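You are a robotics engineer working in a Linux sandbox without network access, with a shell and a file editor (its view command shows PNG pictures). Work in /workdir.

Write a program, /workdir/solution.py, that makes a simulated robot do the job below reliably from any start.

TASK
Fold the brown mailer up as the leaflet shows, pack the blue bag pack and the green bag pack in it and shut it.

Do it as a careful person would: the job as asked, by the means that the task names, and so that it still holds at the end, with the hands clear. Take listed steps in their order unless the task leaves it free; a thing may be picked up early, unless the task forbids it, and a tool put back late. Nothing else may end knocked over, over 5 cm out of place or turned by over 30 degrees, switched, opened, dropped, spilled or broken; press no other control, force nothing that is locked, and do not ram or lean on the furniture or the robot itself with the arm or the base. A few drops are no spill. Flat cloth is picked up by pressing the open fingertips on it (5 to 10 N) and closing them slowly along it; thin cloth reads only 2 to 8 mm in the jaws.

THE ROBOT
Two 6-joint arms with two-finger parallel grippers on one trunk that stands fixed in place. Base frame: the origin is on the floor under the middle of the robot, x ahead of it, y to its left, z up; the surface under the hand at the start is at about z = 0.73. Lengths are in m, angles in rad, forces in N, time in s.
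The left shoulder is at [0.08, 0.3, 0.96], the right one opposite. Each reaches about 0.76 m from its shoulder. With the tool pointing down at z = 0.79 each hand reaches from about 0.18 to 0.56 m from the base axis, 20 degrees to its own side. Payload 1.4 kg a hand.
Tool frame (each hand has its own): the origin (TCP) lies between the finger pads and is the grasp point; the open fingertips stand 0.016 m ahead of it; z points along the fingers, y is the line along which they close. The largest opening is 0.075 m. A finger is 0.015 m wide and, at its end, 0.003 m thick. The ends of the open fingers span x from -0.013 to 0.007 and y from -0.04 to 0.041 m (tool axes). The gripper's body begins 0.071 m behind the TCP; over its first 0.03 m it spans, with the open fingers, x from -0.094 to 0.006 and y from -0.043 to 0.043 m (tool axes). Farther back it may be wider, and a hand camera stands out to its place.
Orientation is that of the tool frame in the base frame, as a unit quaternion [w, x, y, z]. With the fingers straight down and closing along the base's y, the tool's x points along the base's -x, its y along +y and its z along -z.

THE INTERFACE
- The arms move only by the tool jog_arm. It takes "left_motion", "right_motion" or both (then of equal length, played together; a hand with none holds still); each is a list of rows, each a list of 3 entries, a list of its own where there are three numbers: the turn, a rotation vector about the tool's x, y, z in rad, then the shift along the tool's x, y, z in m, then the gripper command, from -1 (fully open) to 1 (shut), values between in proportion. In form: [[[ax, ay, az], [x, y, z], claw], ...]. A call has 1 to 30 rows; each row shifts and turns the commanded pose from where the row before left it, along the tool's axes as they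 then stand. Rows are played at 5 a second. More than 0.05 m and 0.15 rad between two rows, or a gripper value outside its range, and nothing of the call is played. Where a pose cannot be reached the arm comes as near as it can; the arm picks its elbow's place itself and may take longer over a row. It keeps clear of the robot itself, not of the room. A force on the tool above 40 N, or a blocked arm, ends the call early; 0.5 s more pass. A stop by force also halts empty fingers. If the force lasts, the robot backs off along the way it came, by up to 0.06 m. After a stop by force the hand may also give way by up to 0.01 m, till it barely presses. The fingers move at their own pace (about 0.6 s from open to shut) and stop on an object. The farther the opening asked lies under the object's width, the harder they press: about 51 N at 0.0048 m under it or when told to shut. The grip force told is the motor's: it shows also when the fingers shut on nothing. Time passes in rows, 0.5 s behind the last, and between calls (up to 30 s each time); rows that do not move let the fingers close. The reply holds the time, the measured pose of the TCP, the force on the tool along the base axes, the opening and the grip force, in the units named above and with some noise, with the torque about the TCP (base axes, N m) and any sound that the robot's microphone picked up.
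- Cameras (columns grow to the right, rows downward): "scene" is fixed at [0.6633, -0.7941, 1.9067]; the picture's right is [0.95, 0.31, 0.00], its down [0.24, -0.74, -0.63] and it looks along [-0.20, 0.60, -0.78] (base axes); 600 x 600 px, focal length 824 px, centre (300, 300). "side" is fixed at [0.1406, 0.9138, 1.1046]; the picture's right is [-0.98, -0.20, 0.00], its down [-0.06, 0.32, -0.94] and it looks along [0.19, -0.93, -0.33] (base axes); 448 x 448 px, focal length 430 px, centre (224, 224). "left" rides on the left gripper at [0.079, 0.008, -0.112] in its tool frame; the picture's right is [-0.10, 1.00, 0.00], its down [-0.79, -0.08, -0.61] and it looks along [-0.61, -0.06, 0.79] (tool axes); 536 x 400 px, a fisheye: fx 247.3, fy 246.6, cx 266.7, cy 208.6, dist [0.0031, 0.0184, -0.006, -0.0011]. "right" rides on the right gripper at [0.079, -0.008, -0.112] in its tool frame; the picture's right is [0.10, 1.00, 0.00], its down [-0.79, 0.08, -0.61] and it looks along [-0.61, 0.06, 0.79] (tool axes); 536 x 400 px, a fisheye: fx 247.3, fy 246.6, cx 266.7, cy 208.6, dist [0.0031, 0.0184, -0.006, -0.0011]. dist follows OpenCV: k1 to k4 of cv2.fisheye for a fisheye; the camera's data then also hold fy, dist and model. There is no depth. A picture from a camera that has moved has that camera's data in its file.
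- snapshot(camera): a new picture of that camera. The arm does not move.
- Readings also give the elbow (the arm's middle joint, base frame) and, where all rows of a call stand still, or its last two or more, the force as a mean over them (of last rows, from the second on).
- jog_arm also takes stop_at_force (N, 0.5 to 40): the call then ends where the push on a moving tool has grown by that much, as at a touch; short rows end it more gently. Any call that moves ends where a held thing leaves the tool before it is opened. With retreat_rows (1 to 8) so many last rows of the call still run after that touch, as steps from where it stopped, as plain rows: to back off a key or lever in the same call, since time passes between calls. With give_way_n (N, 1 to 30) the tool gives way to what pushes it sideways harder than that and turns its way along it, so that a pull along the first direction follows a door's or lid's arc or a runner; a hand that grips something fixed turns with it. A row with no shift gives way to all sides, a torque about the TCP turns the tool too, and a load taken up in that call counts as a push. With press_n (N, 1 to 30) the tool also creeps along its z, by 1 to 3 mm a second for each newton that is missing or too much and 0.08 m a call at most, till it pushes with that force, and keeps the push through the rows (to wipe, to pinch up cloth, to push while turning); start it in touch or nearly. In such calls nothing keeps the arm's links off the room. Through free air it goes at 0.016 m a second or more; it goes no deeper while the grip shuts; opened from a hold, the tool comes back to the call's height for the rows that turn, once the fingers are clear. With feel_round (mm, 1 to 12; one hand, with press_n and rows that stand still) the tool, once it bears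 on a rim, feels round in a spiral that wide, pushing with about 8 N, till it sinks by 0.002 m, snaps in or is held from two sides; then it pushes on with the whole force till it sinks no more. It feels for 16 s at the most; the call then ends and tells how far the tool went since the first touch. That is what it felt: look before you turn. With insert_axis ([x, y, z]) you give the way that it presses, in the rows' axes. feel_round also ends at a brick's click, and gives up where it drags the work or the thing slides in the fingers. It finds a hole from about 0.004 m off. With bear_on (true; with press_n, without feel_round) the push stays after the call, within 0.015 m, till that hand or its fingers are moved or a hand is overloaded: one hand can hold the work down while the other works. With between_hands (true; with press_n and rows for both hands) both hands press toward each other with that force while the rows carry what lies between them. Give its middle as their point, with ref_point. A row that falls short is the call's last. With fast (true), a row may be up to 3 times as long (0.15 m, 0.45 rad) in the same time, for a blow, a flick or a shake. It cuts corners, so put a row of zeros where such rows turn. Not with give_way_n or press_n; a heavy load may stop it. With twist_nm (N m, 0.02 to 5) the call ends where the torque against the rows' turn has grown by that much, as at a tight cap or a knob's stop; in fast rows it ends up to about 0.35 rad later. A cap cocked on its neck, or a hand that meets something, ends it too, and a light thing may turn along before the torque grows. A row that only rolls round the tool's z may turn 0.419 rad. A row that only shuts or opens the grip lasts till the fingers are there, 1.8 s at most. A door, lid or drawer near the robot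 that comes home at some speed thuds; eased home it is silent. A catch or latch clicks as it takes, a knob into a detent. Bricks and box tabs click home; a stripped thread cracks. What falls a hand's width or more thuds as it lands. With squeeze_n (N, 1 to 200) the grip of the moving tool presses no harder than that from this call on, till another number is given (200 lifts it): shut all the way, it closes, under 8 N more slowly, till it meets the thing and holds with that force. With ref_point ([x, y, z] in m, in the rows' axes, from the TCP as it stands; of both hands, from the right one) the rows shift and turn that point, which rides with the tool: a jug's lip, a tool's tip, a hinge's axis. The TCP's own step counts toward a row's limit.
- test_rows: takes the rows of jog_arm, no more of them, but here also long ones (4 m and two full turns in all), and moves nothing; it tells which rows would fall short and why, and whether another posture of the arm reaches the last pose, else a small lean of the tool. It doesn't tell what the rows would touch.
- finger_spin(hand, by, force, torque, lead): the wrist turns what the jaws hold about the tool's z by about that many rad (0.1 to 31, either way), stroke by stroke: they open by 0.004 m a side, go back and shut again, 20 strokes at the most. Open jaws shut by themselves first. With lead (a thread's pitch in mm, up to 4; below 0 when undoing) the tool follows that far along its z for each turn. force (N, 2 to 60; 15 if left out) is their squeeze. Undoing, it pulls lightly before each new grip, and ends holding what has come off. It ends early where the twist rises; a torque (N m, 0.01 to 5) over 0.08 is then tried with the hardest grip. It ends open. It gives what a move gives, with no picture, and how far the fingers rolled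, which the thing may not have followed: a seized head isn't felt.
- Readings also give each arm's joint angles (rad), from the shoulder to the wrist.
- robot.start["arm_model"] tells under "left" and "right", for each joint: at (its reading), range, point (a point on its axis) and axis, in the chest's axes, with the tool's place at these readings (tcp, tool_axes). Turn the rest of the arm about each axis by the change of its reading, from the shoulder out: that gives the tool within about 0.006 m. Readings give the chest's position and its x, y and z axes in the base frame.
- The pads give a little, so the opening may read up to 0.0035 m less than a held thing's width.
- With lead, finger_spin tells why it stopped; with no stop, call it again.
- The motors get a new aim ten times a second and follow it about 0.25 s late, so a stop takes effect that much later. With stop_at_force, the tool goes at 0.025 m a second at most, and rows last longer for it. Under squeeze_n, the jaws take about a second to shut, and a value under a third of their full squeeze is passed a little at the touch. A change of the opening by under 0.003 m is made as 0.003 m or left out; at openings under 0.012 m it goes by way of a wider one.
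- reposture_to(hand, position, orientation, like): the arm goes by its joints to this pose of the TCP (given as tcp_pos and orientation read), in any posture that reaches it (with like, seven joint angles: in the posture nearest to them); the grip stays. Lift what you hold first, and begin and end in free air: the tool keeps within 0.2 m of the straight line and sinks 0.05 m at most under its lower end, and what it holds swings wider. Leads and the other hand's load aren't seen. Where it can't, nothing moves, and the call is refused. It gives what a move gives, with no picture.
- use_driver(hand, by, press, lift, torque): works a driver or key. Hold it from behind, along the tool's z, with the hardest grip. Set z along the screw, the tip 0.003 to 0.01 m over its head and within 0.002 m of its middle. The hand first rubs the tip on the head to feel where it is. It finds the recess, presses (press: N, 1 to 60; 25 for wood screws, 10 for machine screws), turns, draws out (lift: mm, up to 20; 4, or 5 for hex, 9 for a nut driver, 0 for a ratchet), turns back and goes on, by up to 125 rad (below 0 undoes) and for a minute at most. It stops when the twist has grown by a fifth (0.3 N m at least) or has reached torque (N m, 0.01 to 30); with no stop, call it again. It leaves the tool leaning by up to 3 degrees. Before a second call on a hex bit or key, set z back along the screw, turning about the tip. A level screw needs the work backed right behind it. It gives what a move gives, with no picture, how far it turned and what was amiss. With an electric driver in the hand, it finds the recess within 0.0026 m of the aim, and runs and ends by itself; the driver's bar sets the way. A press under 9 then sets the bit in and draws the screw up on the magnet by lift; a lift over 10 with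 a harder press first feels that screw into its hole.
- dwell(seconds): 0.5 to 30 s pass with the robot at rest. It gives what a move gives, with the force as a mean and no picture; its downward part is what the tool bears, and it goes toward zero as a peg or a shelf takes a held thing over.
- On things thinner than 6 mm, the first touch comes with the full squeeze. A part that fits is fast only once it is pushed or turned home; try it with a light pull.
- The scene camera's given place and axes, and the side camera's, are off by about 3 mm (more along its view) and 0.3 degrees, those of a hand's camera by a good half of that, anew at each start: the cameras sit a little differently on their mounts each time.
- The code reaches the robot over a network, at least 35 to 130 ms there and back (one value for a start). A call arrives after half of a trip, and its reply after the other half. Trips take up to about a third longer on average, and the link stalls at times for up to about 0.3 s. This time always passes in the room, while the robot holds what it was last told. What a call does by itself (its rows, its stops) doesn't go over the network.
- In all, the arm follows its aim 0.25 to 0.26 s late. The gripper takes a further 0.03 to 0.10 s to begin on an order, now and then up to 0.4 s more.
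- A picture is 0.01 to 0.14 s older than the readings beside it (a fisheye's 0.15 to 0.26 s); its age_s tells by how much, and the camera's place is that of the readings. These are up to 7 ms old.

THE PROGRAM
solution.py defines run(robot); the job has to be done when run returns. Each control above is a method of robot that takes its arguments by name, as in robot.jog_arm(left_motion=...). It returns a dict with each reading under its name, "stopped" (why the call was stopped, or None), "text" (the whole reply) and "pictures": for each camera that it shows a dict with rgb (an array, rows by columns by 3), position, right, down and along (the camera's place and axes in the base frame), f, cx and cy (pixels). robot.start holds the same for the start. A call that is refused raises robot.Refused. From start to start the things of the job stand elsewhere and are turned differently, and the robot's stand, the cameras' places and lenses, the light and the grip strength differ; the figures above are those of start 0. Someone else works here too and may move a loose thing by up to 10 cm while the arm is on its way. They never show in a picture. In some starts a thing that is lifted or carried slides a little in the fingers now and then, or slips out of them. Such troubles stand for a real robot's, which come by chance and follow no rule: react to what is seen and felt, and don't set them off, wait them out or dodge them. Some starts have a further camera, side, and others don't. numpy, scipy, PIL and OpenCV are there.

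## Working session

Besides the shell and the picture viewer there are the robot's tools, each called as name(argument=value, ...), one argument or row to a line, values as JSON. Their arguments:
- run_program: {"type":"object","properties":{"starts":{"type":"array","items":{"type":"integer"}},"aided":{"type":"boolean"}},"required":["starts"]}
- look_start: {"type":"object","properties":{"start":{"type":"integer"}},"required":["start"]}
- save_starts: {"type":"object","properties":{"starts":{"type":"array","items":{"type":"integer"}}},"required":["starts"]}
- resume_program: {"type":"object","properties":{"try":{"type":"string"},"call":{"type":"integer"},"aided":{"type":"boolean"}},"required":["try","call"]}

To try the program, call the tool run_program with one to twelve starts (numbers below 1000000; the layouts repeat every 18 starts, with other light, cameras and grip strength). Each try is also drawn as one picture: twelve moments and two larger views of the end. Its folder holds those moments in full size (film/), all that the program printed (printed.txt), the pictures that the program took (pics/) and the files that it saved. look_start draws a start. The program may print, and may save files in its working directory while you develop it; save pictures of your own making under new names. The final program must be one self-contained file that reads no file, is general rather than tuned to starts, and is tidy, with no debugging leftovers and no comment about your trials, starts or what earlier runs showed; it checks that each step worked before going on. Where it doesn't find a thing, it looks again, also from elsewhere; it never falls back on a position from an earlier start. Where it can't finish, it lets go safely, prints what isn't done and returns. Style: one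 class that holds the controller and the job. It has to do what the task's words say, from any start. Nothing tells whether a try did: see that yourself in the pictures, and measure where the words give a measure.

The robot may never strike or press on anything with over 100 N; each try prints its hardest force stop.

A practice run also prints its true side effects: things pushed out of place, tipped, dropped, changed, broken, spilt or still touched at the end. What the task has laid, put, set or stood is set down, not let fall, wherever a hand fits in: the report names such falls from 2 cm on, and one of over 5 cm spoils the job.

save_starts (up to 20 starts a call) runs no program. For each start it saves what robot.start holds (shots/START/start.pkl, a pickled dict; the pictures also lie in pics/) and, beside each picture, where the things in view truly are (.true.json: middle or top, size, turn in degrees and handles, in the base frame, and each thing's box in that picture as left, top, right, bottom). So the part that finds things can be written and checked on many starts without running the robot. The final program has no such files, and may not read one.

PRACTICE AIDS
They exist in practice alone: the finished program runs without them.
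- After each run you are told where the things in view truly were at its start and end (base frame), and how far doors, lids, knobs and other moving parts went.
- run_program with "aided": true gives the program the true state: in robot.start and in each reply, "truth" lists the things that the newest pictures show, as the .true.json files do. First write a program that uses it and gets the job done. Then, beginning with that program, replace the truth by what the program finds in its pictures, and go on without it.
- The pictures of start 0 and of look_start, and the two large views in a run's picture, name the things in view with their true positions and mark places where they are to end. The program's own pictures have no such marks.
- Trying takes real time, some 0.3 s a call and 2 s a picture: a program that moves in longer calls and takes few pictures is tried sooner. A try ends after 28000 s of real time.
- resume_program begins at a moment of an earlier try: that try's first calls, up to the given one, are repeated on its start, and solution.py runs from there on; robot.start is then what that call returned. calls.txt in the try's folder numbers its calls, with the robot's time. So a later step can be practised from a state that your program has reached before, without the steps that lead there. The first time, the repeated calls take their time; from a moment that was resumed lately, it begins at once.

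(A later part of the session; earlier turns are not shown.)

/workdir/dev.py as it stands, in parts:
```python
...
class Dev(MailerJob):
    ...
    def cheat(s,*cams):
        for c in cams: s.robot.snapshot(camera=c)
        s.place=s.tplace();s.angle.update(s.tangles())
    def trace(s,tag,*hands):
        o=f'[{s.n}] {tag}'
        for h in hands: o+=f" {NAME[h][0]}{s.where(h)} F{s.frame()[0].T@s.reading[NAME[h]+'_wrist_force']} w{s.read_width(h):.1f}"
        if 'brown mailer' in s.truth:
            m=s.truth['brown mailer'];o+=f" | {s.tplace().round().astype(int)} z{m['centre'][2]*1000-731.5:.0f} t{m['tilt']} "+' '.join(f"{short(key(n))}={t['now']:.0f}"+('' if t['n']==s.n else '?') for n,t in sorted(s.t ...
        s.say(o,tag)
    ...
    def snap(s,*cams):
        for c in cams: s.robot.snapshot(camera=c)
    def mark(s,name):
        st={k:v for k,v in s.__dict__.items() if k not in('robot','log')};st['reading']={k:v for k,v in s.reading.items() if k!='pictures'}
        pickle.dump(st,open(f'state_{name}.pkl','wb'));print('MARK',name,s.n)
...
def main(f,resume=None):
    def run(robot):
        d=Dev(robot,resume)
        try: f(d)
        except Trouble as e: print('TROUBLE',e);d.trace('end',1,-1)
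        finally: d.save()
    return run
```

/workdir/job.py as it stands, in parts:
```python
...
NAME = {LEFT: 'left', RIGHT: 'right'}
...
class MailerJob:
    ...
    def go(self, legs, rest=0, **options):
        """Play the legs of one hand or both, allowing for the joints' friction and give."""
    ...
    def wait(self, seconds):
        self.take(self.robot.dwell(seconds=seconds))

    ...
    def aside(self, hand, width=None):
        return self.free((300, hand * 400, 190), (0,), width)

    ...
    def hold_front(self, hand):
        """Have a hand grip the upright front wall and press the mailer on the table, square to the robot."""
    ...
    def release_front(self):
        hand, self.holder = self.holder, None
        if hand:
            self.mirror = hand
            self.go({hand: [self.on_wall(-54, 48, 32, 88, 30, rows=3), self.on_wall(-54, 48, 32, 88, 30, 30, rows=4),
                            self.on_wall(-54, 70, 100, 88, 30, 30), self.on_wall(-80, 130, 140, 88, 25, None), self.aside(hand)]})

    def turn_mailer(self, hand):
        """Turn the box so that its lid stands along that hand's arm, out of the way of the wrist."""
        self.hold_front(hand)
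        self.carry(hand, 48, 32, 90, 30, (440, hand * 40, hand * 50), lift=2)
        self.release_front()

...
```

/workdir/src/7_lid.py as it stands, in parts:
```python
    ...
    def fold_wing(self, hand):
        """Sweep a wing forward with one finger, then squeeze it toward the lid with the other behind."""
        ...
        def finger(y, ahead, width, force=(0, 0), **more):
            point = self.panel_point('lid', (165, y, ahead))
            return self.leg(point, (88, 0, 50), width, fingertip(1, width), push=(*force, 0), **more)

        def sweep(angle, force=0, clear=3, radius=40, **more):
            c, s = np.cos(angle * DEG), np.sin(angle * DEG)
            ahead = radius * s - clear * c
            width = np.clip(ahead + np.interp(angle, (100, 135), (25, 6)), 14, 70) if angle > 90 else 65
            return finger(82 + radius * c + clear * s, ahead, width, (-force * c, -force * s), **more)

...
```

```bash
cd /workdir && cat src/5_walls.py src/6_sides.py src/7_lid.py src/9_tail.py
```

```text
    # --------------------------------------------------------- front and back wall

    def on_wall(self, crease, along, radius, slope, lean, width=0, press=0, moment=0, **more):
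        """Jaws on a wall whose crease lies at X = crease and which rises at `slope` from -X.

        `press` keeps the crease on the table while `moment` bends the wall over the base."""
        point = (crease - radius * np.cos(slope * DEG), along, 1.5 + radius * np.sin(slope * DEG))
        through = (crease - np.sign(crease) * 1000 * moment / max(press, 1), np.clip(along, -90, 90), 0)
        return self.leg(point, (-90, 90 - slope, -lean), width, push=(0, 0, -press), at=through, **more)

    def start_front_wall(self):
        """One hand pinches the flat wall's edge up a little, the other slips under and folds it."""
        lifter, folder = self.mirror, -self.mirror
        inner, lower = fingertip(1, 75), fingertip(-1, 24)

        def lift(roll, width, push, height=6, rows=3):
            return self.leg((-42, 45, height), (-90, roll, -12), width, fingertip(1, 70 if width < 75 else 75),
                            push, rows=rows)

        def wedge(x, height=4.5, **more):
            return self.leg((x, -66, height), (-90, 66, 0), 26, lower, **more)

        self.go({lifter: dict(lift(3.3, 75, (0, 0, 0), 70, None), swing=True),
                 folder: dict(wedge(-150, 70), swing=True)})
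        self.go({lifter: [lift(3.3, 75, (0, 0, 0), 20), lift(3.3, 75, (0, 0, 0), rows=4)],
                 folder: [wedge(-140, 22, rows=3), wedge(-135, 12, rows=3)]})
        self.go({lifter: lift(3.3, 75, (0, 0, -17), rows=4)})
        self.go({lifter: [lift(3.3, 60, (2, 0, -17), rows=5), lift(-6, 60, (2, 0, -17), rows=5)]}, squeeze_n=7)
        self.trace('pinch', lifter)
        self.go({lifter: lift(-8, 60, (2, 0, -17), rows=1), folder: wedge(-125, rows=3)})
        self.go({folder: wedge(-93, push=(1, 0, 0), rows=4)})
        self.trace('wedge', folder)
        self.go({folder: self.leg((-92.5, -66, 15.5), (-90, 66, 0), 0, rows=4)}, rest=2)
        self.go({folder: self.on_wall(-54, -66, 41, 28, 0, press=6, moment=0.35, rows=3)})
        self.trace('held', folder)
        self.go({lifter: [self.leg((-40, 45, 6), (-90, -6, -12), 75, inner, rows=3),
                          self.leg((-30, 45, 70), (-90, -15, -12), 75, inner), self.aside(lifter)]}, squeeze_n=200)
        self.go({folder: [self.on_wall(-54, -66, 41, slope, 0, press=7, moment=0.35) for slope in (45, 60, 75, 90)]})
        self.wait(8)
        self.trace('folded', folder)
        self.go({folder: [self.on_wall(-54, -66, 41, 70, 0, press=4, moment=0.2), self.on_wall(-54, -66, 41, 50, 0)]})
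        self.carry(folder, -66, 41, 50, 0, (self.depth, -self.mirror * 30, self.mirror * 90))
        self.go({folder: [self.on_wall(-54, -66, 41, 50, 0, 24, rows=3), self.on_wall(-54, -66, 100, 50, 0, 24)]})

    def take_front_wall(self, hand, along, lean):
        slope = self.angle['front']

        def jaws(radius, width, **more):
            return self.on_wall(-54, along + (radius - 32) * np.tan(lean * DEG), radius, slope, lean, width, **more)

        self.go({hand: dict(jaws(110, 44), swing=True)})
        self.go({hand: [jaws(75, 44), jaws(45, 30, pace=10), jaws(32, 26, pace=7), jaws(32, 0, rows=4)]})
        self.trace('taken', hand)
        if self.read_width(hand) < 1:
            raise Trouble('the front wall is not in the jaws')

    def carry(self, hand, along, radius, slope, lean, place, lift=4):
        """Slide the mailer to `place` by its front wall."""
        change = np.subtract(place, self.place)
        count = int(max(np.hypot(*change[:2]) / 30, abs(change[2]) / 8)) + 1
        self.go({hand: [self.on_wall(-54, along, radius + lift, slope, lean, place=self.place + change * i / count)
                        for i in range(count + 1)] + [self.on_wall(-54, along, radius, slope, lean, place=place, rows=2)]})
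        self.place = np.array(place, float)

    def start_back_wall(self):
        """One hand keeps the back wall flat while the other swings the base up by the front wall."""
        m = self.mirror
        holder, presser = -m, m
        along, lean = -25, 30

        def swung(angle, crease, pull=4.0):
            a, slope = angle * DEG, angle + crease
            hinge = np.array([54 - 108 * np.cos(a), along, 1.5 + 108 * np.sin(a)])
            point = hinge + 32 * np.array([-np.cos(slope * DEG), 0, np.sin(slope * DEG)])
            return self.leg(point, (-90, 90 - slope, -lean), 0, push=pull * np.array([np.sin(a), 0, np.cos(a)]), at=hinge)

        def press(back, force=0, **more):
            return self.leg((70 + 0.65 * back, -20, 4 + back), (-90, -33, 0), 0, push=(0, 0, -force), **more)

        self.take_front_wall(holder, along, lean)
        self.carry(holder, along, 32, 50, lean, (self.depth, -m * 70, m * 103))
        self.go({presser: [dict(press(80), swing=True), press(15), press(0, rows=3), press(0, 18, rows=5)]})
        self.trace('pressed', holder, presser)
        self.go({holder: [swung(angle, 50 - angle * 0.4) for angle in range(10, 81, 10)]})
        self.view({'front': 18, 'back': 80})
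        self.trace('swung', holder, presser)
        self.wait(25)
        self.trace('swung', holder, presser)
        self.go({holder: [swung(angle, 50 - angle * 0.4, max(angle - 40, 0) / 10) for angle in range(70, 39, -10)]})
        self.go({presser: [press(0, rows=3), press(80), self.aside(presser)]})
        self.go({holder: [swung(angle, 50 - angle * 0.4, 0) for angle in range(30, -1, -10)]})
        self.snap('scene')
        self.trace('down', holder)
        self.go({holder: [self.on_wall(-54, along, 32, slope, lean, press=8, moment=0.45) for slope in range(67, 148, 10)]})
        self.view({'front': 147})
        self.trace('over', holder)
        self.wait(25)
        self.go({holder: [self.on_wall(-54, along, 32, slope, lean, press=press, moment=press * 0.05)
                          for slope, press in ((135, 6), (120, 4), (105, 2), (90, 0))]})
        self.carry(holder, along, 32, 87, lean, (self.depth, -m * 100, m * 40))
        self.snap('scene')
        self.trace('carried', holder)
        self.mark('front')

    def raise_back_wall(self):
        m = self.mirror
        holder, folder = -m, m
        along, lean = -25, 30

        def fold(angle, width=0, back=0, **more):
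            return self.on_wall(54, 120 + back * np.sin(50 * DEG), 34 + back * np.cos(50 * DEG), 180 - angle, 50, width, **more)

        start = self.angle['back']
        self.go({folder: [dict(fold(start, 50, 110), swing=True), fold(start, 50, 50), fold(start, 40, 0, pace=10), fold(start, 0, rows=5)]})
        self.view()
        self.trace('ear', holder, folder)
        if self.read_width(folder) < 1:
            raise Trouble('the back ear is not in the jaws')
        self.go({holder: [self.on_wall(-54, along, 32, 87, lean, 30, rows=4),
                          self.on_wall(-54, along + 35, 95, 87, lean, 30), self.aside(holder)]})
        self.go({folder: [fold(angle, press=8, moment=0.4) for angle in (55, 65, 75)]})
        self.slide(folder, lambda place: fold(72, place=place), (self.depth, -m * 130, 0))
        self.snap('scene')
        self.trace('slid', folder)
        self.go({folder: [fold(angle, press=8, moment=0.45) for angle in range(87, 148, 10)]})
        self.view({'back': 147})
        self.trace('over', folder)
        self.wait(25)
        self.snap('scene')
        self.trace('over', folder)
        self.go({folder: [fold(angle, press=press, moment=press * 0.05) for angle, press in ((133, 6), (118, 4), (103, 2), (89, 0))]})
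        self.slide(folder, lambda place: fold(89, place=place), (self.depth, 0, 0))
        self.trace('back', folder)
        self.mark('back')
        self.go({folder: [fold(89, 30, rows=4), fold(89, 30, 70), self.aside(folder)]})
        self.trace('done')

    def slide(self, hand, grip, place):
        change = np.subtract(place, self.place)
        count = int(max(np.hypot(*change[:2]) / 30, abs(change[2]) / 8)) + 1
        self.go({hand: [grip(self.place + change * i / count) for i in range(count + 1)]})
        self.place = np.array(place, float)

    # ----------------------------------------------------------- ears and side walls

    def front_grip(self, hand, tip=0, press=14, rows=4):
        """The leg that holds the front wall upright, the mailer tipped toward that hand's side."""
        self.mirror = hand
        turn, pivot = rot([-tip * DEG, 0, 0]), np.array([0, 93, 0])
        return self.leg(pivot + turn @ ((-54, 48, 33.5) - pivot), turn @ attitude(-90, 0, -30), 0,
                        push=(0, 0, -press), at=(-54, 93 if tip else 35, 0), rows=rows)

    def hold_front(self, hand):
        """Have a hand grip the upright front wall and press the mailer on the table, square to the robot."""
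        if self.holder != hand:
            if self.place[2] * hand < -20:
                self.hold_front(-hand)
            self.release_front()
            self.mirror = hand
            self.go({hand: dict(self.on_wall(-80, 130, 140, 88, 25, 44), swing=True)})
            self.take_front_wall(hand, 48, 30)
            self.holder = hand
        self.mirror = hand
        self.carry(hand, 48, 32, 90, 30, (430, 0, 0), lift=2)
        self.go({hand: self.front_grip(hand)})

    def release_front(self):
        hand, self.holder = self.holder, None
        if hand:
            self.mirror = hand
            self.go({hand: [self.on_wall(-54, 48, 32, 88, 30, rows=3), self.on_wall(-54, 48, 32, 88, 30, 30, rows=4),
                            self.on_wall(-54, 70, 100, 88, 30, 30), self.on_wall(-80, 130, 140, 88, 25, None), self.aside(hand)]})

    def turn_mailer(self, hand):
        """Turn the box so that its lid stands along that hand's arm, out of the way of the wrist."""
        self.hold_front(hand)
        self.carry(hand, 48, 32, 90, 30, (440, hand * 40, hand * 50), lift=2)
        self.release_front()

    def fold_ear(self, hand, end):
        """Sweep an ear (end -1 front, +1 back) far inward with the shut fingertips."""
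        self.mirror = hand

        def sweep(angle, clear=4, radius=31, height=18, force=0, **more):
            a = angle * DEG
            along, outward = np.array([-end * np.sin(a), np.cos(a), 0]), np.array([end * np.cos(a), np.sin(a), 0])
            point = np.array([end * 55, 90, height]) + radius * along + clear * outward
            roll = np.interp(angle, (30, 130), (0, -30)) if end > 0 else 0
            return self.leg(point, (86, roll, 24), 0, push=-force * outward, **more)

        self.go({hand: [dict(sweep(0, 26, 80, 90), swing=True), sweep(0, 26, 45, 30), sweep(0, 20)]})
        self.view()
        self.go({hand: [sweep(angle, force=1.2) for angle in np.linspace(10, 142 + 6 * end, 11)]}, rest=2)
        self.view({('back ear' if end > 0 else 'front ear', hand): 150})
        self.trace('ear', hand)
        self.wait(25)
        self.go({hand: [sweep(120), sweep(90), sweep(90, 50, height=40), sweep(90, 90, height=90)]})
        self.snap('scene')
        self.trace('set', hand)

    def stand_back_wall(self, hand):
        """Nudge the back wall upright from behind, reaching in under the lid's wing."""
        self.mirror = hand

        def finger(x, out=0, **more):
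            return self.leg((x, 74 + out, 36 + out / 2), (0, -62, -15), 0, **more)

        self.go({hand: [dict(finger(70, 110), swing=True), finger(88, 40), finger(88), finger(57, pace=6)]}, rest=2)
        self.view()
        self.snap('scene')
        self.trace('nudged', hand)
        self.go({hand: [finger(75), finger(65, 110)]})

    def roll_side(self, hand):
        """Lift a side flap by its edge, stand it up, roll it over the ears and squeeze it home."""
        self.mirror = hand

        def finger(y, z, roll, pitch, width, force=(0, 0), **more):
            return self.leg((-10, y, z), (0, roll, pitch), width, fingertip(-1, width), push=(0, *force), **more)

        def lift(angle, force=1.0, **more):
            c, s = np.cos(angle * DEG), np.sin(angle * DEG)
            return finger(93 + 100 * c, 100 * s, np.interp(angle, (45, 90), (-45, -10)), np.interp(angle, (10, 60), (0, -36)),
                          np.interp(angle, (60, 90), (0, 20)), (-force * s, force * c), **more)

        def over(angle, radius=40, **more):
            c, s = np.cos(angle * DEG), np.sin(angle * DEG)
            y = 89 - radius * s + 2 * c
            width = np.clip(np.interp(angle, (90, 135), (108, 97)) - y, 12, 62)
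            return finger(y, 60 + radius * c + 2 * s, np.interp(angle, (90, 160), (-10, 0)), -36, width, (-2.5 * c, -2.5 * s), **more)

        tipped, level = [self.front_grip(-hand, 0, 2), self.front_grip(-hand, 9, 2)], self.front_grip(-hand)
        self.mirror = hand
        self.go({-hand: tipped, hand: [dict(finger(260, 70, -45, 0, 0), swing=True), finger(245, 12, -45, 0, 0)]})
        self.snap(NAME[hand])
        self.trace('tipped', hand)
        self.go({hand: lift(6, 0, pace=10)})
        self.go({-hand: level, hand: lift(14, rows=4)})
        self.snap(NAME[hand])
        self.trace('under', hand)
        self.go({hand: [lift(angle) for angle in (25, 35, 45, 55)]})
        self.snap(NAME[hand])
        self.trace('lift', hand)
        self.go({hand: [lift(angle) for angle in (67, 80, 92)] + [over(20)]})
        self.snap(NAME[hand])
        self.trace('up', hand)
        for angles in ((35, 50, 65, 80), (95, 110, 125), (140, 155, 170)):
            self.go({hand: [over(angle, pace=10) for angle in angles]})
            self.snap(NAME[hand])
            self.trace('over', hand)

    def seat_side(self, hand):
        """Squeeze the rolled side flat low down, then stroke it downward till its two tabs click."""
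        def jaws(height, width, press=0, **more):
            return self.leg((-10, 96, height), (0, 0, -36), width, fingertip(1, max(width, 10)), (0, 0, -press), **more)

        self.sounds.clear()
        self.go({hand: [jaws(28, 38, rows=4), jaws(16, 38, rows=6), jaws(18, 0, rows=7)]})
        self.trace('squeezed', hand)
        self.go({hand: [jaws(18, 0, rows=2), jaws(10, 0, 16, rows=8), jaws(10, 0, 16, rows=2), jaws(14, 0, rows=4)]}, squeeze_n=8)
        self.go({hand: [jaws(16, 28, rows=4), self.leg((-50, 91, 90), (0, 0, -36), 28), self.aside(hand)]}, squeeze_n=200)
        self.snap('scene')
        self.trace('side', hand)

    # --------------------------------------------------------------- packing and lid

    def stow_pack(self, name, level):
        """Lay a pack lengthwise in the mailer, on `level` packs that are in it already."""
        hand = self.mirror = LEFT if self.packs[name][1] > 0 else RIGHT
        point, turn = self.grip_pack(name, hand, self.packs[name])

        floor = 9 + 17 * level

        def inside(x, y, z, width=None, **more):
            return self.leg((x, y, z), (-90, 0, turn[2]), width, **more)

        self.go({hand: [self.spot(point + [0, 0, 20], turn), inside(150, 230, 40), inside(-8, 210, 80), inside(-8, 0, 80)]}, rest=2)
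        self.snap(NAME[hand])
        self.trace('above', hand)
        self.go({hand: [inside(-2, 0, 45, pace=10), inside(-1, 0, floor, pace=8)]}, rest=2)
        self.trace('inside', hand)
        self.go({hand: [inside(-1, 0, floor, 61, rows=4), inside(-2, 0, 50, pace=8), inside(-10, 0, 90)]}, rest=2, squeeze_n=200)
        self.snap(NAME[hand], 'scene')
        self.trace('stowed', hand)
        self.go({hand: [inside(-15, 200, 130), self.aside(hand)]})

    def panel_point(self, name, point, **folds):
        R, t = panel_poses({**self.angle, **folds})[name]
        return R @ point + t

    def crease_tuck(self, hand):
        """Grip the tuck flap from above and bend it forward, leaning on the lid to keep the mailer down."""
        self.mirror = hand
        lean = 35

        def jaws(fold, radius=32, width=0, press=0, lid=0, **more):
            point = self.panel_point('tuck', (217.4 + radius, 10 + radius * np.tan(lean * DEG), 0), lid=lid, tuck=fold)
            turn = (-90, fold + lid + self.angle['back'] - 90, -lean)
            return self.leg(point, turn, width, push=(0, 0, -press), at=(20, 15, 0), **more)

        lid = self.angle['lid']
        self.go({hand: [dict(jaws(0, 100, 50, lid=lid), swing=True), jaws(0, 65, 50, lid=lid),
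                        jaws(0, 32, 36, lid=lid, pace=8), jaws(0, lid=lid, rows=5)]})
        self.view()
        self.trace('tuck held', hand)
        self.go({hand: [jaws(fold, press=8, lid=-fold / 10) for fold in range(5, 96, 10)]})
        self.view({'tuck': 95, 'lid': -9.5})
        self.snap('scene')
        self.trace('tuck bent', hand)
        self.wait(12)
        self.go({hand: [jaws(80, press=4, lid=-5), jaws(65, press=2), jaws(52), jaws(52, width=30, rows=4),
                        jaws(52, 85, 30), self.aside(hand)]})
        self.snap('scene')
        self.trace('tuck set', hand)

    def fold_wing(self, hand):
        """Sweep a wing forward with one finger, then squeeze it toward the lid with the other behind."""
        self.mirror = hand

        def finger(y, ahead, width, force=(0, 0), **more):
            point = self.panel_point('lid', (165, y, ahead))
            return self.leg(point, (88, 0, 50), width, fingertip(1, width), push=(*force, 0), **more)

        def sweep(angle, force=0, clear=3, radius=40, **more):
            c, s = np.cos(angle * DEG), np.sin(angle * DEG)
            ahead = radius * s - clear * c
            width = np.clip(ahead + np.interp(angle, (100, 135), (25, 6)), 14, 70) if angle > 90 else 65
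            return finger(82 + radius * c + clear * s, ahead, width, (-force * c, -force * s), **more)

        self.go({hand: [dict(finger(190, -25, 65), swing=True), finger(122, -25, 65)]})
        self.view()
        for angles in ((0, 15, 30), (45, 60, 75), (90, 105, 120), (135, 148, 160)):
            self.go({hand: [sweep(angle, np.interp(angle, (0, 30, 120, 150), (0, 2.5, 2.5, 0)), pace=12) for angle in angles]})
            self.view({('wing', hand): angles[-1]})
            self.snap(NAME[hand])
            self.trace('wing', hand)
        if hand > 0:
            self.go({hand: finger(45, 5, 0, rows=4)}, rest=2)
        self.snap(NAME[hand])
        self.trace('flat', hand)
        for t in self.holds:
            self.wait(t)
            self.trace('flat', hand)
        self.go({hand: [sweep(angle) for angle in (140, 120, 100, 85)] + [finger(170, 40, 65), self.aside(hand)]})
        self.snap('scene')
        self.trace('wing set', hand)

    def shut_lid(self, hand):
        """Bring the lid down with one finger on it and one on the tuck flap, steering the flap inside."""
        self.mirror = hand

        def contacts(lid, tuck):
            return (self.panel_point('tuck', (217.4 + 33, 10, -2.5), lid=lid, tuck=tuck),
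                    self.panel_point('lid', (217.4 - 45, 10, -2.5), lid=lid))

        def push(lid, tuck, force=0, height=0, **more):
            a = (lid + tuck) * DEG
            return self.leg(contacts(lid, tuck)[0] + [0, 0, height], (-90, 0, -30), 72, fingertip(-1, 72),
                            push=force * np.array([-0.7 * np.cos(a), 0, -1]), **more)

        def pinch(lid, tuck, force=4, spare=0, **more):
            front, back = contacts(lid, tuck)
            x, _, z = back - front
            width = np.hypot(x, z) - 2 + spare
            return self.leg(back, (-90, np.arctan2(z, x) / DEG, -30), width, fingertip(1, width), push=(0, 0, -force), **more)

        def press(lid, width, force, roll=0, **more):
            return self.leg(contacts(lid, 90)[1], (-90, roll, -30), width, fingertip(1, width), push=(0, 0, -force), **more)

        def step(legs, **folds):
            self.go({hand: legs})
            self.view(folds)
            self.snap(NAME[hand])
            self.trace('lid', hand)

        lid, tuck = self.angle['lid'], self.angle['tuck']
        step([dict(push(lid, tuck, height=50), swing=True), push(lid, tuck, pace=8)])
        step([push(a, tuck + a / 2, 2.5, pace=10) for a in (8, 16, 24)], lid=24, tuck=tuck + 8)
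        for a in (30, 36, 42, 48, 55):
            step([push(a, tuck + 15, 3, pace=10)], lid=a, tuck=tuck + 18)
        self.mark('lowered')
        step([pinch(56, t, pace=8) for t in (72, 82, 92)], lid=56, tuck=92)
        step([pinch(56, t, pace=8) for t in (102, 112)], lid=56, tuck=112)
        step([pinch(a, 112, pace=8) for a in (63, 70)], lid=70, tuck=112)
        step([pinch(70, 112, 5, spare, rows=2) for spare in (6, 14, 24)], lid=70, tuck=103)
        step([press(80, 72, 7, 10, pace=8), press(92, 72, 10, pace=8)], lid=90, tuck=90)
        self.wait(20)
        step([press(90, 72, 0, rows=4), press(60, 72, 0), self.aside(hand)], lid=90, tuck=90)

def run(robot):
    MailerJob(robot).work()
```

```bash
cd /workdir && cat dev.py build.py solution.py dry.py off.py show.py; ls runs
```

```text
"""dev harness: truth, marks, logs"""
import numpy as np,pickle,re
from job import *
np.set_printoptions(precision=1,suppress=True,linewidth=200)
def key(n):
    w=n.split()[2:]
    s={'left':1,'right':-1}.get(w[0])
    if s: return ({'front ear':'front ear','back ear':'back ear','outer wall':'outer','wall top':'top','inner wall':'inner','lid wing':'wing'}[' '.join(w[1:])],s)
    return w[0]
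def short(k): return k if isinstance(k,str) else 'LR'[k[1]<0]+''.join(w[0] for w in k[0].split())
class Spy:
    def __init__(s,robot,job): s.r=robot;s.j=job;s.start=robot.start;s.Refused=robot.Refused
    def __getattr__(s,name):
        def f(**k):
            r=getattr(s.r,name)(**k);j=s.j
            j.n+=1;j.note(r)
            e=dict(kind=name,n=j.n,r={a:b for a,b in r.items() if a not in('pictures','truth')},truth=dict(j.truth),target=dict(j.target),error=dict(j.error),place=j.place.copy(),angle=dict(j.angle))
            if name=='snapshot': e.update(c=k['camera'],cam=r['pictures'][k['camera']],r={a:b for a,b in j.reading.items() if a not in('pictures','truth')},kind='snap')
            j.log.append(e)
            if r.get('stopped') or any('out of reach' in a for a in r): print('STOP',j.n,r['stopped'],[(a,r[a]) for a in r if 'out of reach' in a])
            for a in r:
                if 'sound' in a or 'hear' in a: print('SOUND',j.n,a,r[a])
            return r
        return f
class Dev(MailerJob):
    DRY=False
    def __init__(s,robot,resume=None):
        s.n=0;s.truth={};s.log=[];s.depth=420
        if resume:
            st=pickle.load(open(f'/workdir/runs/{resume[0]}/state_{resume[1]}.pkl','rb'))
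            if 'cmd' in st:
                robot.start['arm_model']=st['model'];MailerJob.__init__(s,robot)
                for h,n in NAME.items():
                    s.command[h]=st['cmd'][n];s.width[h]=(1-st['grip'][n])*37.5;s.error[h]=st['par'][n];s.target[h]=st['qc'][n];s.aim[h]=st['aim'][n];s.heading[h]=st['dir'][n];s.sightings[h]=st['obs'][n]
                s.n=st['n'];s.truth=st['truth']
            else: s.__dict__.update(st)
            if not s.DRY and 'left_tcp_pos' in robot.start: s.reading=robot.start
        else: MailerJob.__init__(s,robot)
        s.robot=Spy(robot,s);s.note(robot.start)
    def note(s,r):
        t=r.get('truth')
        if t:
            for x in (t['things'] if isinstance(t,dict) else t): s.truth[x['name']]=dict(x,n=s.n)
    def tplace(s):
        m=s.truth['brown mailer'];return np.array([m['centre'][0]*1000,m['centre'][1]*1000,wrap(m['yaw']+90)])
    def tangles(s): return {key(n):t['now'] for n,t in s.truth.items() if 'now' in t}
    def cheat(s,*cams):
        for c in cams: s.robot.snapshot(camera=c)
        s.place=s.tplace();s.angle.update(s.tangles())
    def trace(s,tag,*hands):
        o=f'[{s.n}] {tag}'
        for h in hands: o+=f" {NAME[h][0]}{s.where(h)} F{s.frame()[0].T@s.reading[NAME[h]+'_wrist_force']} w{s.read_width(h):.1f}"
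        if 'brown mailer' in s.truth:
            m=s.truth['brown mailer'];o+=f" | {s.tplace().round().astype(int)} z{m['centre'][2]*1000-731.5:.0f} t{m['tilt']} "+' '.join(f"{short(key(n))}={t['now']:.0f}"+('' if t['n']==s.n else '?') for n,t in sorted(s.truth.items()) if 'now' in t and abs(t['now'])>1.9 and not re.search(s.HIDE,n))
        s.say(o,tag)
    def view(s,*a,**k): pass
    QUIET=();HIDE='xx'
    def report(s,tag,*a):
        o=f'[{s.n}] {tag} '+' '.join(f'{x:.2f}' if isinstance(x,(float,np.floating)) else str(x) for x in a)
        if tag=='blank' and 'brown mailer' in s.truth: o+=f' err {(a[0]-s.tplace()+180)%360-180}'
        if tag in('pack','near','laid') and a[0]+' bag pack' in s.truth:
            t=s.truth[a[0]+' bag pack'];o+=f" err {(a[1]-[t['centre'][0]*1000,t['centre'][1]*1000,t['yaw']]+90)%180-90}"
        s.say(o,tag)
    def say(s,o,tag=''):
        open('full.txt','a').write(o+'\n')
        if not(s.QUIET is True or tag in s.QUIET): print(o)
    def snap(s,*cams):
        for c in cams: s.robot.snapshot(camera=c)
    def mark(s,name):
        st={k:v for k,v in s.__dict__.items() if k not in('robot','log')};st['reading']={k:v for k,v in s.reading.items() if k!='pictures'}
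        pickle.dump(st,open(f'state_{name}.pkl','wb'));print('MARK',name,s.n)
    def save(s): pickle.dump(dict(log=s.log,links=s.links,truth=s.truth),open('log.pkl','wb'))
    def out_of_reach(s,routes):
        for h,st in routes.items():
            for i,x in enumerate(st):
                if s.slack(h,x[0])<-.05: print('REACH',NAME[h],i,len(st),x[0].round(2));break
        if not s.DRY: raise Trouble('reach')
def main(f,resume=None):
    def run(robot):
        d=Dev(robot,resume)
        try: f(d)
        except Trouble as e: print('TROUBLE',e);d.trace('end',1,-1)
        finally: d.save()
    return run
import glob
open('/workdir/job.py','w').write(''.join(open(f).read() for f in sorted(glob.glob('/workdir/src/*.py'))))
import sys,os; sys.path.insert(0,'/workdir')
from dev import *
def f(d):
    d.HIDE='ear|wall'
    for h in (1,-1):
        d.holds=(30,15) if h>0 else (30,30,10)
        d.release_front();d.cheat('scene');d.hold_front(-h);d.cheat('scene');d.fold_wing(h)
    d.turn_mailer(1);d.cheat('scene');d.mark('wings')
    d.crease_tuck(1);d.cheat('scene');d.mark('tuck')
    d.shut_lid(1);d.snap('scene');d.trace('end')
run=main(f,('047_start16','packed'))
"""dry run of solution.py: reach and clearances. dry.py [-v] [view indices]"""
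import sys,build,types,pickle,cv2
import dev
from dev import *
from model import hand as handcloud,_cyl,draw,cKDTree
import model
OLD={'front':'fw','back':'bw','lid':'l','tuck':'tf'}
def oldang(a): return {(OLD.get(k) or (k if isinstance(k,str) else 'lr'[k[1]<0]+{'front ear':'fe','back ear':'be','outer':'ow','top':'wt','inner':'iw','wing':'lW'}[k[0]])):v for k,v in a.items()}
def armcloud(s,h,q):
    p,R,P,A=s.chain(s.links[h],q);P=P*1000;c=p*1000+R@[-44,0,-167];o=P[4]-c;o/=np.linalg.norm(o)
    return np.vstack([_cyl(c+o*25,c+o*95,33,10),_cyl(P[3]-A[3]*38,P[3]+A[3]*38,33,10),_cyl(P[3],c+o*45,25,10),_cyl(P[2]+(P[3]-P[2])*.2,P[3],32,12),_cyl(P[1],P[2],35,14)])/1000
def cloud(s,h,nominal=False):
    q=(s.target if nominal else s.aim)[h];p0,R0=s.chain(s.links[h],q)[:2];p,R=(p0,R0) if nominal else s.true_pose(h,q)
    return np.vstack([handcloud(NAME[h],s.width[h])@R.T+p,(armcloud(s,h,q)-p0)@R0@R.T+p])
NF=2*len(model.FING);LOG=[];W={}
lead0=Dev.lead
def lead(s,h,*a):
    o=lead0(s,h,*a);W['i']=W.get('i',0)+1
    def low(k,v): W[k]=min(W.get(k,(9e9,)),v)
    lo,hi=s.links[h]['range'].T;m=np.minimum(s.aim[h]-lo,hi-s.aim[h]);low('lim',(round(m.min(),2),NAME[h][0],int(m.argmin())+1,W['i']))
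    for nom in(False,True):
        a,b=cloud(s,h,nom),cloud(s,-h,nom);low('hands',(round(min(cKDTree(a).query(b[::2],distance_upper_bound=0.08)[0].min(),.08)*1000),W['i']))
        P=a[:-550];low('slab',(round(1000*np.linalg.norm(np.c_[P[:,0]-.166,np.abs(P[:,2]-.82)-.035,np.abs(P[:,1])-.43].clip(0),axis=1).min()),W['i']))
        if not nom: low('body',(round(a[NF:,2].min()*1000-730),W['i']));low('tips',(round(a[:NF,2].min()*1000-730),W['i']));low('far',(-round(a[a[:,2]<.95,0].max(initial=0)*1000),))
    if getattr(s,'watch',None):
        m,s.mirror=s.mirror,1;R,t=s.frame();s.mirror=m;c=(cloud(s,h)-t)@R*1000;c=c[np.abs(c).max(1)<300]
        if len(c):
            g=model.gap(np.c_[-c[:,1],c[:,0],c[:,2]-1.5],oldang(s.angle));n=min(s.watch,key=g.get);low('card',(round(g[n]),n,NAME[h][0],W['i']))
    return o
def send(s,rows,options):
    s.n+=1
    for h in rows:
        q=np.zeros(7);q[JOINTS]=s.aim[h];s.reading[NAME[h]+'_joint angles']=q;s.reading[NAME[h]+'_grip_width']=max(s.width[h],2.5)/1000
    if W and ('-v' in sys.argv or W['hands'][0]<25 or W['lim'][0]<.2 or W['slab'][0]<25 or W['body'][0]<10 or W['tips'][0]<2 or W.get('card',(99,))[0]<10): print(f'  call {s.n} ({W.pop("i")}):',*[f'{k} {" ".join(map(str,v))};' for k,v in W.items()])
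    W.clear()
def view(s,ang={},title='',tilt=0,**k):
    m,s.mirror=s.mirror,1;R,t=s.frame();s.mirror=m;ang=oldang({**s.angle,**ang});C=[(cloud(s,h)-t)@R*1000 for h in(1,-1)]
    if tilt: C=[(c-[-54,0,0])@rot([0,-tilt*DEG,0])+[-54,0,0] for c in C]
    for h,c in zip('lr',C):
        g=model.gap(np.c_[-c[:,1],c[:,0],c[:,2]-1.5],ang);g={n:round(float(v),1) for n,v in g.items() if v<10}
        if g: print('  view',len(LOG),title,h,g)
    LOG.append(draw(ang,C,title=title,**k))
Dev.say=lambda *a:None;Dev.lead=lead;Dev.send=send;Dev.view=view;Dev.DRY=True
Dev.trace=lambda s,t,*a:'-v' in sys.argv and print(s.n,t);Dev.mark=Dev.save=Dev.snap=lambda s,*a:None;Dev.cheat=lambda s,*a:None
Dev.wait=lambda s,t:setattr(s,'n',s.n+1)
class Rb:
    start=dict(pickle.load(open('shots/14/start.pkl','rb')));start.pop('truth',None);Refused=Exception
def probe(action,place,watch,angle={},state=('042_start16','rolled')):
    """worst values over an action"""
    d=Dev(Rb,state);d.place=np.array(place,float);d.depth=place[0]+25;d.watch=None
    d.angle.update({('outer',1):90,('top',1):80,('inner',1):100,('outer',-1):90,('top',-1):80,('inner',-1):100,'back':88,'lid':0,**angle})
    d.view=lambda a={},**k:None;d.out_of_reach=lambda r:None
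    def snd(rows,options):
        for h in rows:
            q=np.zeros(7);q[JOINTS]=d.aim[h];d.reading[NAME[h]+'_joint angles']=q;d.reading[NAME[h]+'_grip_width']=max(d.width[h],2.5)/1000
    d.send=snd;d.park(1,-1);W.clear();d.watch=watch;action(d)
    return ' '.join(f'{k} {" ".join(map(str,v))};' for k,v in W.items() if k in('lim','slab','card','far'))
if __name__=='__main__':
    import solution
    solution.run(Rb)
    if LOG:
        a=[int(x) for x in sys.argv[1:] if x.isdigit()] or range(min(3,len(LOG)))
        cv2.imwrite('v/a.png',np.vstack([LOG[i] for i in a]))
"""offline: rebuild views from a run's log"""
import build,pickle,glob,sys,time
from dev import *
from mont import mont
class Rb: start=dict(pickle.load(open('/workdir/shots/14/start.pkl','rb')));Refused=Exception
def load(run):
    D=pickle.load(open(glob.glob(f'/workdir/runs/{run}*/log.pkl')[0],'rb'));d=MailerJob(Rb);d.links=D['links'];d.trace=d.report=lambda *a:None
    return d,{e['n']:e for e in D['log']}
def view(d,e,error=None):
    d.reading=e['r'];d.target=dict(e['target']);d.error=dict(error or e['error']);d.place=e['place'].copy();d.angle=dict(e['angle'])
    class R:
        def snapshot(camera): return {'pictures':{camera:e['cam']}}
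    d.robot=R;return d.picture(e['c'])
def tplace(e):
    m=e['truth']['brown mailer'];return np.array([m['centre'][0]*1000,m['centre'][1]*1000,wrap(m['yaw']+90)])
def tangles(e): return {key(n):t['now'] for n,t in e['truth'].items() if 'now' in t}
def overlay(d,v,place=None,angle=None,col=(0,255,255)):
    im=v.lens['rgb'][:,:,::-1].copy();P=project(v,d.rims(d.place if place is None else place,angle or d.angle)[0])
    for p in P:
        if np.isfinite(p).all() and np.abs(p).max()<2000: cv2.circle(im,(int(p[0]*8+.5),int(p[1]*8+.5)),5,col,-1,cv2.LINE_AA,3)
    return im
import sys,glob,pickle,cv2,os
from mont import *
# show.py cams [run] [from] [to] [cols] [scale]
run=sys.argv[2] if len(sys.argv)>2 and sys.argv[2]!='-' else sorted(glob.glob('runs/*'))[-1][5:]
a=int(sys.argv[3]) if len(sys.argv)>3 else 0;b=int(sys.argv[4]) if len(sys.argv)>4 else 10**6
cols=int(sys.argv[5]) if len(sys.argv)>5 else 4;sc=float(sys.argv[6]) if len(sys.argv)>6 else 0.75
from vis import project
D=pickle.load(open(f'runs/{run}/log.pkl','rb'));ims=[]
for e in D['log']:
    if e['kind']=='snap' and e['c'] in sys.argv[1].split(',') and a<=e['n']<=b:
        im=e['cam']['rgb'][:,:,::-1].copy()
        if e['c'] in('scene','side'):
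            c=np.array(e['truth']['brown mailer']['centre'] if e.get('truth') else e['centre'])+[0,0,0.05];u=project(e['cam'],c);k=e['cam']['f']/np.linalg.norm(c-e['cam']['position'])
            z=536/(0.46*k);im=cv2.warpAffine(im,np.array([[z,0,268-z*u[0]],[0,z,200-z*u[1]]]),(536,400),flags=cv2.INTER_CUBIC)
        cv2.putText(im,str(e['n']),(5,25),0,0.9,(0,0,255),2);ims.append(cv2.resize(im,None,fx=sc,fy=sc,interpolation=cv2.INTER_AREA))
cv2.imwrite('v/a.png',mont(ims,cols));print(len(ims))
002_start7
003_start4
004_start10
004_start7
005_start0
006_start4
007_start4
008_start4
009_start4
010_start4
011_start4
012_start14
013_start14
014_start14
015_start0
016_start14
017_start14
018_start14
019_start14
020_start14
021_start14
022_start14
023_start14
024_start14
025_start14
026_start14
027_start14
028_start14
029_start14
030_start14
031_start14
032_start14
033_start14
034_start14
035_start14
036_start14
037_start14
038_start14
039_start0
039_start16
039_start7
040_start1
040_start16
040_start7
040_start9
041_start16
042_start16
043_start16
044_start16
045_start16
046_start16
047_start16
048_start16
049_start16
```

```bash
cd /workdir && cat runs/048_start16/full.txt | cut -c1-200; echo; cat runs/049_start16/full.txt | cut -c1-200; diff runs/048_start16/solution.py runs/049_start16/solution.py; ls runs/049_start16
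```

```text
[272] taken r[-57.1  52.5  33.4] F[0.8 6.1 3. ] w2.4 | [437 -27 -45] z0 t0 
[278] wing l[ 70.8 118.  110.9] F[ 7.9  3.8 -2.4] w65.2 | [426   3   2] z2 t1 Lw=17
[280] wing l[ 47.3  93.7 115.5] F[ 5.2  2.1 -1.7] w65.4 | [426   3   2] z2 t1 Lw=78 lid=4
[282] wing l[ 43.3  61.6 116.7] F[ 4.2  1.6 -1.5] w49.8 | [426   3   1] z-0 t0 Lw=124
[284] wing l[ 48.2  45.6 111.6] F[-6.6  2.2  1.4] w22.8 | [427   3   1] z-0 t0 Lw=154
[286] flat l[ 51.4  45.2 111.5] F[1.8 1.1 0.3] w7.1 | [427   3   1] z0 t0 Lw=172
[287] flat l[ 51.8  44.8 112.1] F[1.3 1.8 1.2] w7.1 | [427   2   1] z-0 t0 Lw=172
[289] wing set l[-120.   400.6  191.8] F[ 3.3 -0.2  0.8] w64.7 | [427   2   1] z-0 t0 Lw=172?
[295] taken l[-53.3  51.4  34.4] F[-3.3  3.1  2.8] w2.5 | [425   2   2] z0 t0 Lw=84
[301] wing r[ 72.9 118.4 108.2] F[ 7.9  2.4 -1.8] w65.2 | [427  -1   0] z0 t1 Lw=84 Rw=18
[303] wing r[ 50.9  93.2 115.6] F[ 5.7  2.4 -1.7] w65.4 | [427  -1   0] z0 t1 Lw=84 Rw=75
[305] wing r[ 43.2  60.9 116.2] F[ 4.8  2.2 -1.6] w50.4 | [427  -1   0] z0 t0 Lw=84? Rw=123
[307] wing r[ 51.5  44.4 112.9] F[-6.7  2.1  0.8] w23.0 | [427  -1   0] z-0 t0 Lw=84? lid=-2 Rw=156
[309] flat r[ 52.4  44.1 113.2] F[-4.3  1.8  0.2] w7.1 | [427  -1   0] z0 t0 Lw=84? Rw=172
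[310] flat r[ 51.9  44.2 113.4] F[-3.5  0.7  1.5] w7.1 | [427   0   0] z-0 t0 Lw=84? Rw=172
[311] flat r[ 52.5  44.1 113.3] F[-2.6  0.5  0.9] w7.1 | [428   0   0] z-0 t0 Lw=84? Rw=172
[312] flat r[ 52.6  43.8 113.4] F[-1.7  1.2  1.3] w7.1 | [428   0   0] z-0 t0 Lw=84? Rw=172
[314] wing set r[-128.7  396.4  192.7] F[3.9 1.5 1.1] w65.1 | [428   0   0] z0 t0 Lw=84 Rw=172?
[320] tuck held l[ 61.3  36.6 194.2] F[0.4 1.5 6.5] w2.1 | [443  36  50] z0 t0 Lw=84 Rw=103
[322] tuck bent l[ 38.3  33.2 163.9] F[-0.9 -1.6  9.4] w2.1 | [447  35  48] z4 t5 Lw=84 lid=5 Rw=103 tuck=88
[326] tuck set l[191.9 344.4 193. ] F[-0.9 -0.5 -2.9] w30.1 | [452  39  49] z-0 t0 Lw=84 Rw=103? tuck=51
[329] lid l[ 65.5  13.3 183.2] F[ 1.5 -0.4  3.9] w72.5 | [452  39  49] z-0 t0 Lw=84 lid=2 Rw=103 tuck=60
[331] lid l[ 24.3  12.8 163. ] F[ 2.1 -5.5  3.7] w72.4 | [452  39  49] z0 t0 Lw=84 lid=21 Rw=103 tuck=67
[333] lid l[ 14.5  13.  154.4] F[ 1.7 -0.7  4.7] w72.4 | [452  39  49] z-0 t0 Lw=84 lid=27 Rw=103 tuck=70
[335] lid l[  8.3  12.1 143.2] F[ 0.7 -0.5  5.1] w72.4 | [452  39  49] z-0 t0 Lw=84 lid=27 Rw=103 tuck=89
[337] lid l[ -1.6  12.9 127.5] F[ 0.4 -0.7  4.8] w72.5 | [452  39  49] z-0 t0 Lw=84 lid=27 Rw=103 tuck=98
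[339] lid l[ -2.1  19.  110.7] F[ 1.  -0.1  3.9] w72.7 | [448  35  50] z-0 t0 Lw=84 lid=16 Rw=103 tuck=54
[341] lid l[-5.2 21.  99.8] F[ 0.4 -0.6  4.1] w72.7 | [445  32  51] z-0 t0 Lw=84 lid=18 Rw=103 tuck=56
[342] end l[-2.9 17.9 99. ] F[-1.   0.8  4. ] w57.1 r[-435.6 -169.6  192.6] F[0.6 0.2 0.1] w65.1 | [444  28  53] z0 t0 Lw=84 lid=16 Rw=103 tuck=64

[272] taken r[-57.2  51.6  33.9] F[0.5 7.2 3.7] w2.5 | [438 -26 -45] z0 t0 
[278] wing l[ 70.1 118.  110.2] F[ 9.1  1.9 -2.8] w65.2 | [426   4   2] z2 t1 Lw=18 lid=5
[280] wing l[ 47.2  92.9 115.2] F[ 4.6  1.8 -2. ] w65.4 | [426   4   2] z0 t1 Lw=78 lid=3
[282] wing l[ 43.   62.2 116.8] F[ 4.   1.3 -1. ] w49.8 | [427   4   1] z-0 t0 Lw=122
[284] wing l[ 48.6  46.1 111.5] F[-5.9  2.4  1.6] w22.8 | [427   4   1] z-0 t0 Lw=154
[286] flat l[ 51.8  45.  112. ] F[1.3 1.5 1.3] w7.1 | [427   4   1] z-0 t0 Lw=172
[287] flat l[ 52.   45.  111.8] F[0.3 1.6 1.8] w7.1 | [427   4   1] z-0 t0 Lw=172
[288] flat l[ 51.4  45.1 111.3] F[0.5 1.6 2.1] w7.1 | [427   3   1] z-0 t0 Lw=172
[290] wing set l[-120.3  399.6  192.3] F[3.3 0.2 1.3] w64.7 | [427   3   1] z-0 t0 Lw=84
[296] taken l[-53.5  51.4  33. ] F[-2.   1.9  1.8] w2.4 | [426   3   1] z0 t0 Lw=84
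[302] wing r[ 74.2 118.3 109.3] F[ 7.7  3.  -2. ] w65.2 | [427  -1   0] z2 t1 Lw=84 lid=4 Rw=17
[304] wing r[ 51.2  93.2 116.1] F[ 6.2  2.3 -2.2] w65.4 | [427  -1   0] z2 t1 Lw=84 lid=3 Rw=74
[306] wing r[ 41.9  60.1 116.2] F[ 3.8  1.3 -1.6] w50.5 | [427  -1   0] z-0 t0 Lw=84? Rw=123
[308] wing r[ 53.5  45.4 113.7] F[-6.4  1.6  1.7] w23.0 | [427  -1   0] z-0 t0 Lw=84? lid=-2 Rw=158
[309] flat r[ 53.5  45.4 113.7] F[-6.4  1.6  1.7] w23.0 | [427  -1   0] z-0 t0 Lw=84? lid=-2 Rw=158
[310] flat r[ 54.5  43.8 113.4] F[-5.3  2.   0.8] w23.0 | [428  -1   0] z-0 t0 Lw=84? lid=-2 Rw=159
[311] flat r[ 54.3  42.7 112.3] F[-2.8  1.3  1.1] w23.0 | [428  -1   0] z-0 t0 Lw=84? lid=-2 Rw=160
[312] flat r[ 55.   42.5 112.9] F[-2.8  1.2  2.1] w23.0 | [428  -1   0] z-0 t0 Lw=84? lid=-2 Rw=160
[314] wing set r[-131.6  397.6  193.4] F[3.9 0.  1.1] w65.0 | [428  -1   0] z0 t0 Lw=84 Rw=160?
[320] tuck held l[ 62.2  39.8 192.4] F[0.1 3.8 4.1] w2.1 | [441  38  50] z0 t0 Lw=84 Rw=78
[322] tuck bent l[ 38.   32.9 164.4] F[-1.1 -2.6  8.1] w2.1 | [449  39  48] z2 t3 Lw=84 lid=5 Rw=78 tuck=85
[326] tuck set l[194.  342.8 192.6] F[-1.3 -0.6 -2.7] w30.1 | [454  41  49] z-0 t0 Lw=84 Rw=78? tuck=50
[329] lid l[ 63.8  10.5 188.2] F[0.3 0.1 2.3] w72.2 | [454  41  49] z-0 t0 Lw=84 lid=2 Rw=78 tuck=54
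[331] lid l[ 24.6  11.1 166. ] F[ 2.7 -6.   2.3] w72.2 | [454  42  49] z0 t0 Lw=84 lid=20 Rw=78 tuck=66
[333] lid l[ 14.8  10.9 157.1] F[ 0.5 -0.5  4.6] w72.2 | [454  42  49] z-0 t0 Lw=84 lid=26 Rw=82 tuck=70
[335] lid l[ 10.7  10.8 145.1] F[1.4 0.  7.6] w72.2 | [454  42  49] z-0 t0 Lw=84 lid=27 Rw=82 tuck=88
[337] lid l[ -1.8  11.4 131.1] F[ 0.4 -0.9  5.3] w72.2 | [454  41  49] z-0 t0 Lw=84 lid=26 Rw=82 tuck=95
[339] lid l[ -0.9  19.2 111.5] F[1.3 0.5 3.9] w72.4 | [450  38  50] z-0 t0 Lw=84 lid=16 Rw=82 tuck=52
[341] lid l[ -4.8  20.2 100.6] F[ 1.  -0.1  5.2] w72.4 | [447  35  51] z-0 t0 Lw=84 lid=18 Rw=82 tuck=55
[343] lid l[-3.4 19.5 98.6] F[ 2.9 -0.3  9.5] w57.1 | [443  30  51] z0 t0 Lw=84 lid=15 Rw=82 tuck=64
[345] lid l[ -0.2  19.2 101.5] F[ 1.   0.1 12.3] w49.4 | [444  30  52] z0 t1 Lw=84 lid=16 Rw=82 tuck=65
[347] lid l[-7.3 17.6 89.6] F[-0.5  0.3 14.8] w49.6 | [442  29  51] z0 t0 Lw=85 lid=28 Rw=83 tuck=74
[349] lid l[-14.6  12.3  78.4] F[4.4 5.5 9.7] w71.1 | [444  29  50] z-0 t0 Lw=85 lid=28 Rw=84 tuck=87
[351] lid l[-8.7 10.8 84.3] F[-2.2  8.  26.2] w70.8 | [444  28  49] z6 t6 Lw=85 lid=28 Rw=84 tuck=77
[354] lid l[178.4 351.8 193. ] F[ 2.2 -1.4  1.6] w70.6 | [418 134  31] z-0 t0 Lw=84 lid=13 Rw=84 tuck=48
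[355] end | [418 134  31] z-0 t0 Lw=84 lid=13 Rw=84 tuck=48
6c6
<         d.holds=2-h
---
>         d.holds=(30,15) if h>0 else (30,30,10)
calls.txt
film
film.png
full.txt
log.pkl
pics
printed.txt
solution.py
state_lowered.pkl
state_tuck.pkl
state_wings.pkl
```

View /workdir/start0/pics/000_scene.png

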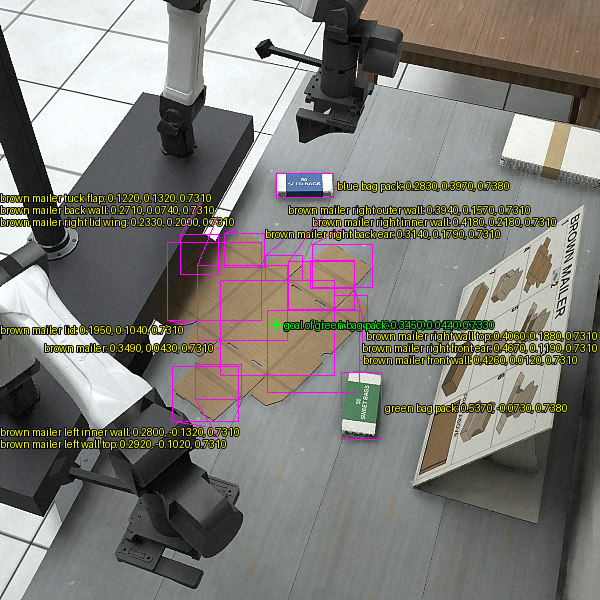

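```bash
cd /workdir && python - <<'E'
import re
s=open('src/7_lid.py').read()
a=s.index("        self.go({hand: [dict(finger(190, -25, 65), swing=True)")
b=s.index("    def shut_lid")
s=s[:a]+'''        self.go({hand: [dict(finger(190, -25, 65), swing=True), finger(122, -25, 65)]})
        self.go({hand: [sweep(angle, np.interp(angle, (0, 30, 120, 150), (0, 2.5, 2.5, 0)), pace=12) for angle in range(0, 166, 15)] +
                       [finger(45, 5, 0, rows=4)]}, rest=2)
        self.snap(NAME[hand])
        self.trace('flat', hand)
        self.wait(20)
        for angle in (160, 150, 135, 120, 105, 90):
            self.go({hand: sweep(angle, pace=6)}, rest=2)
            self.snap(NAME[hand])
            self.trace('back', hand)
        self.go({hand: finger(125, 40, 65, pace=10)}, rest=2)
        self.snap(NAME[hand])
        self.trace('off', hand)
        if hand < 0:
            self.go({hand: [sweep(angle, 1, pace=8) for angle in (80, 100, 115)]}, rest=2)
            self.snap(NAME[hand])
            self.trace('nudge', hand)
            self.go({hand: [sweep(100, pace=6), finger(125, 40, 65, pace=6)]}, rest=2)
            self.snap(NAME[hand])
            self.trace('off', hand)
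        self.go({hand: [finger(170, 40, 65), self.aside(hand)]})
        self.snap('scene')
        self.trace('wing set', hand)

'''+s[b:]
open('src/7_lid.py','w').write(s)
E
cat > solution.py <<'E'
import sys,os; sys.path.insert(0,'/workdir')
from dev import *
def f(d):
    d.HIDE='ear|wall'
    for h in (1,-1):
        d.release_front();d.cheat('scene');d.hold_front(-h);d.cheat('scene');d.fold_wing(h)
    d.turn_mailer(1);d.cheat('scene');d.trace('turned');d.mark('wings')
run=main(f,('047_start16','packed'))
E
python build.py
```

```text
(no output)
```

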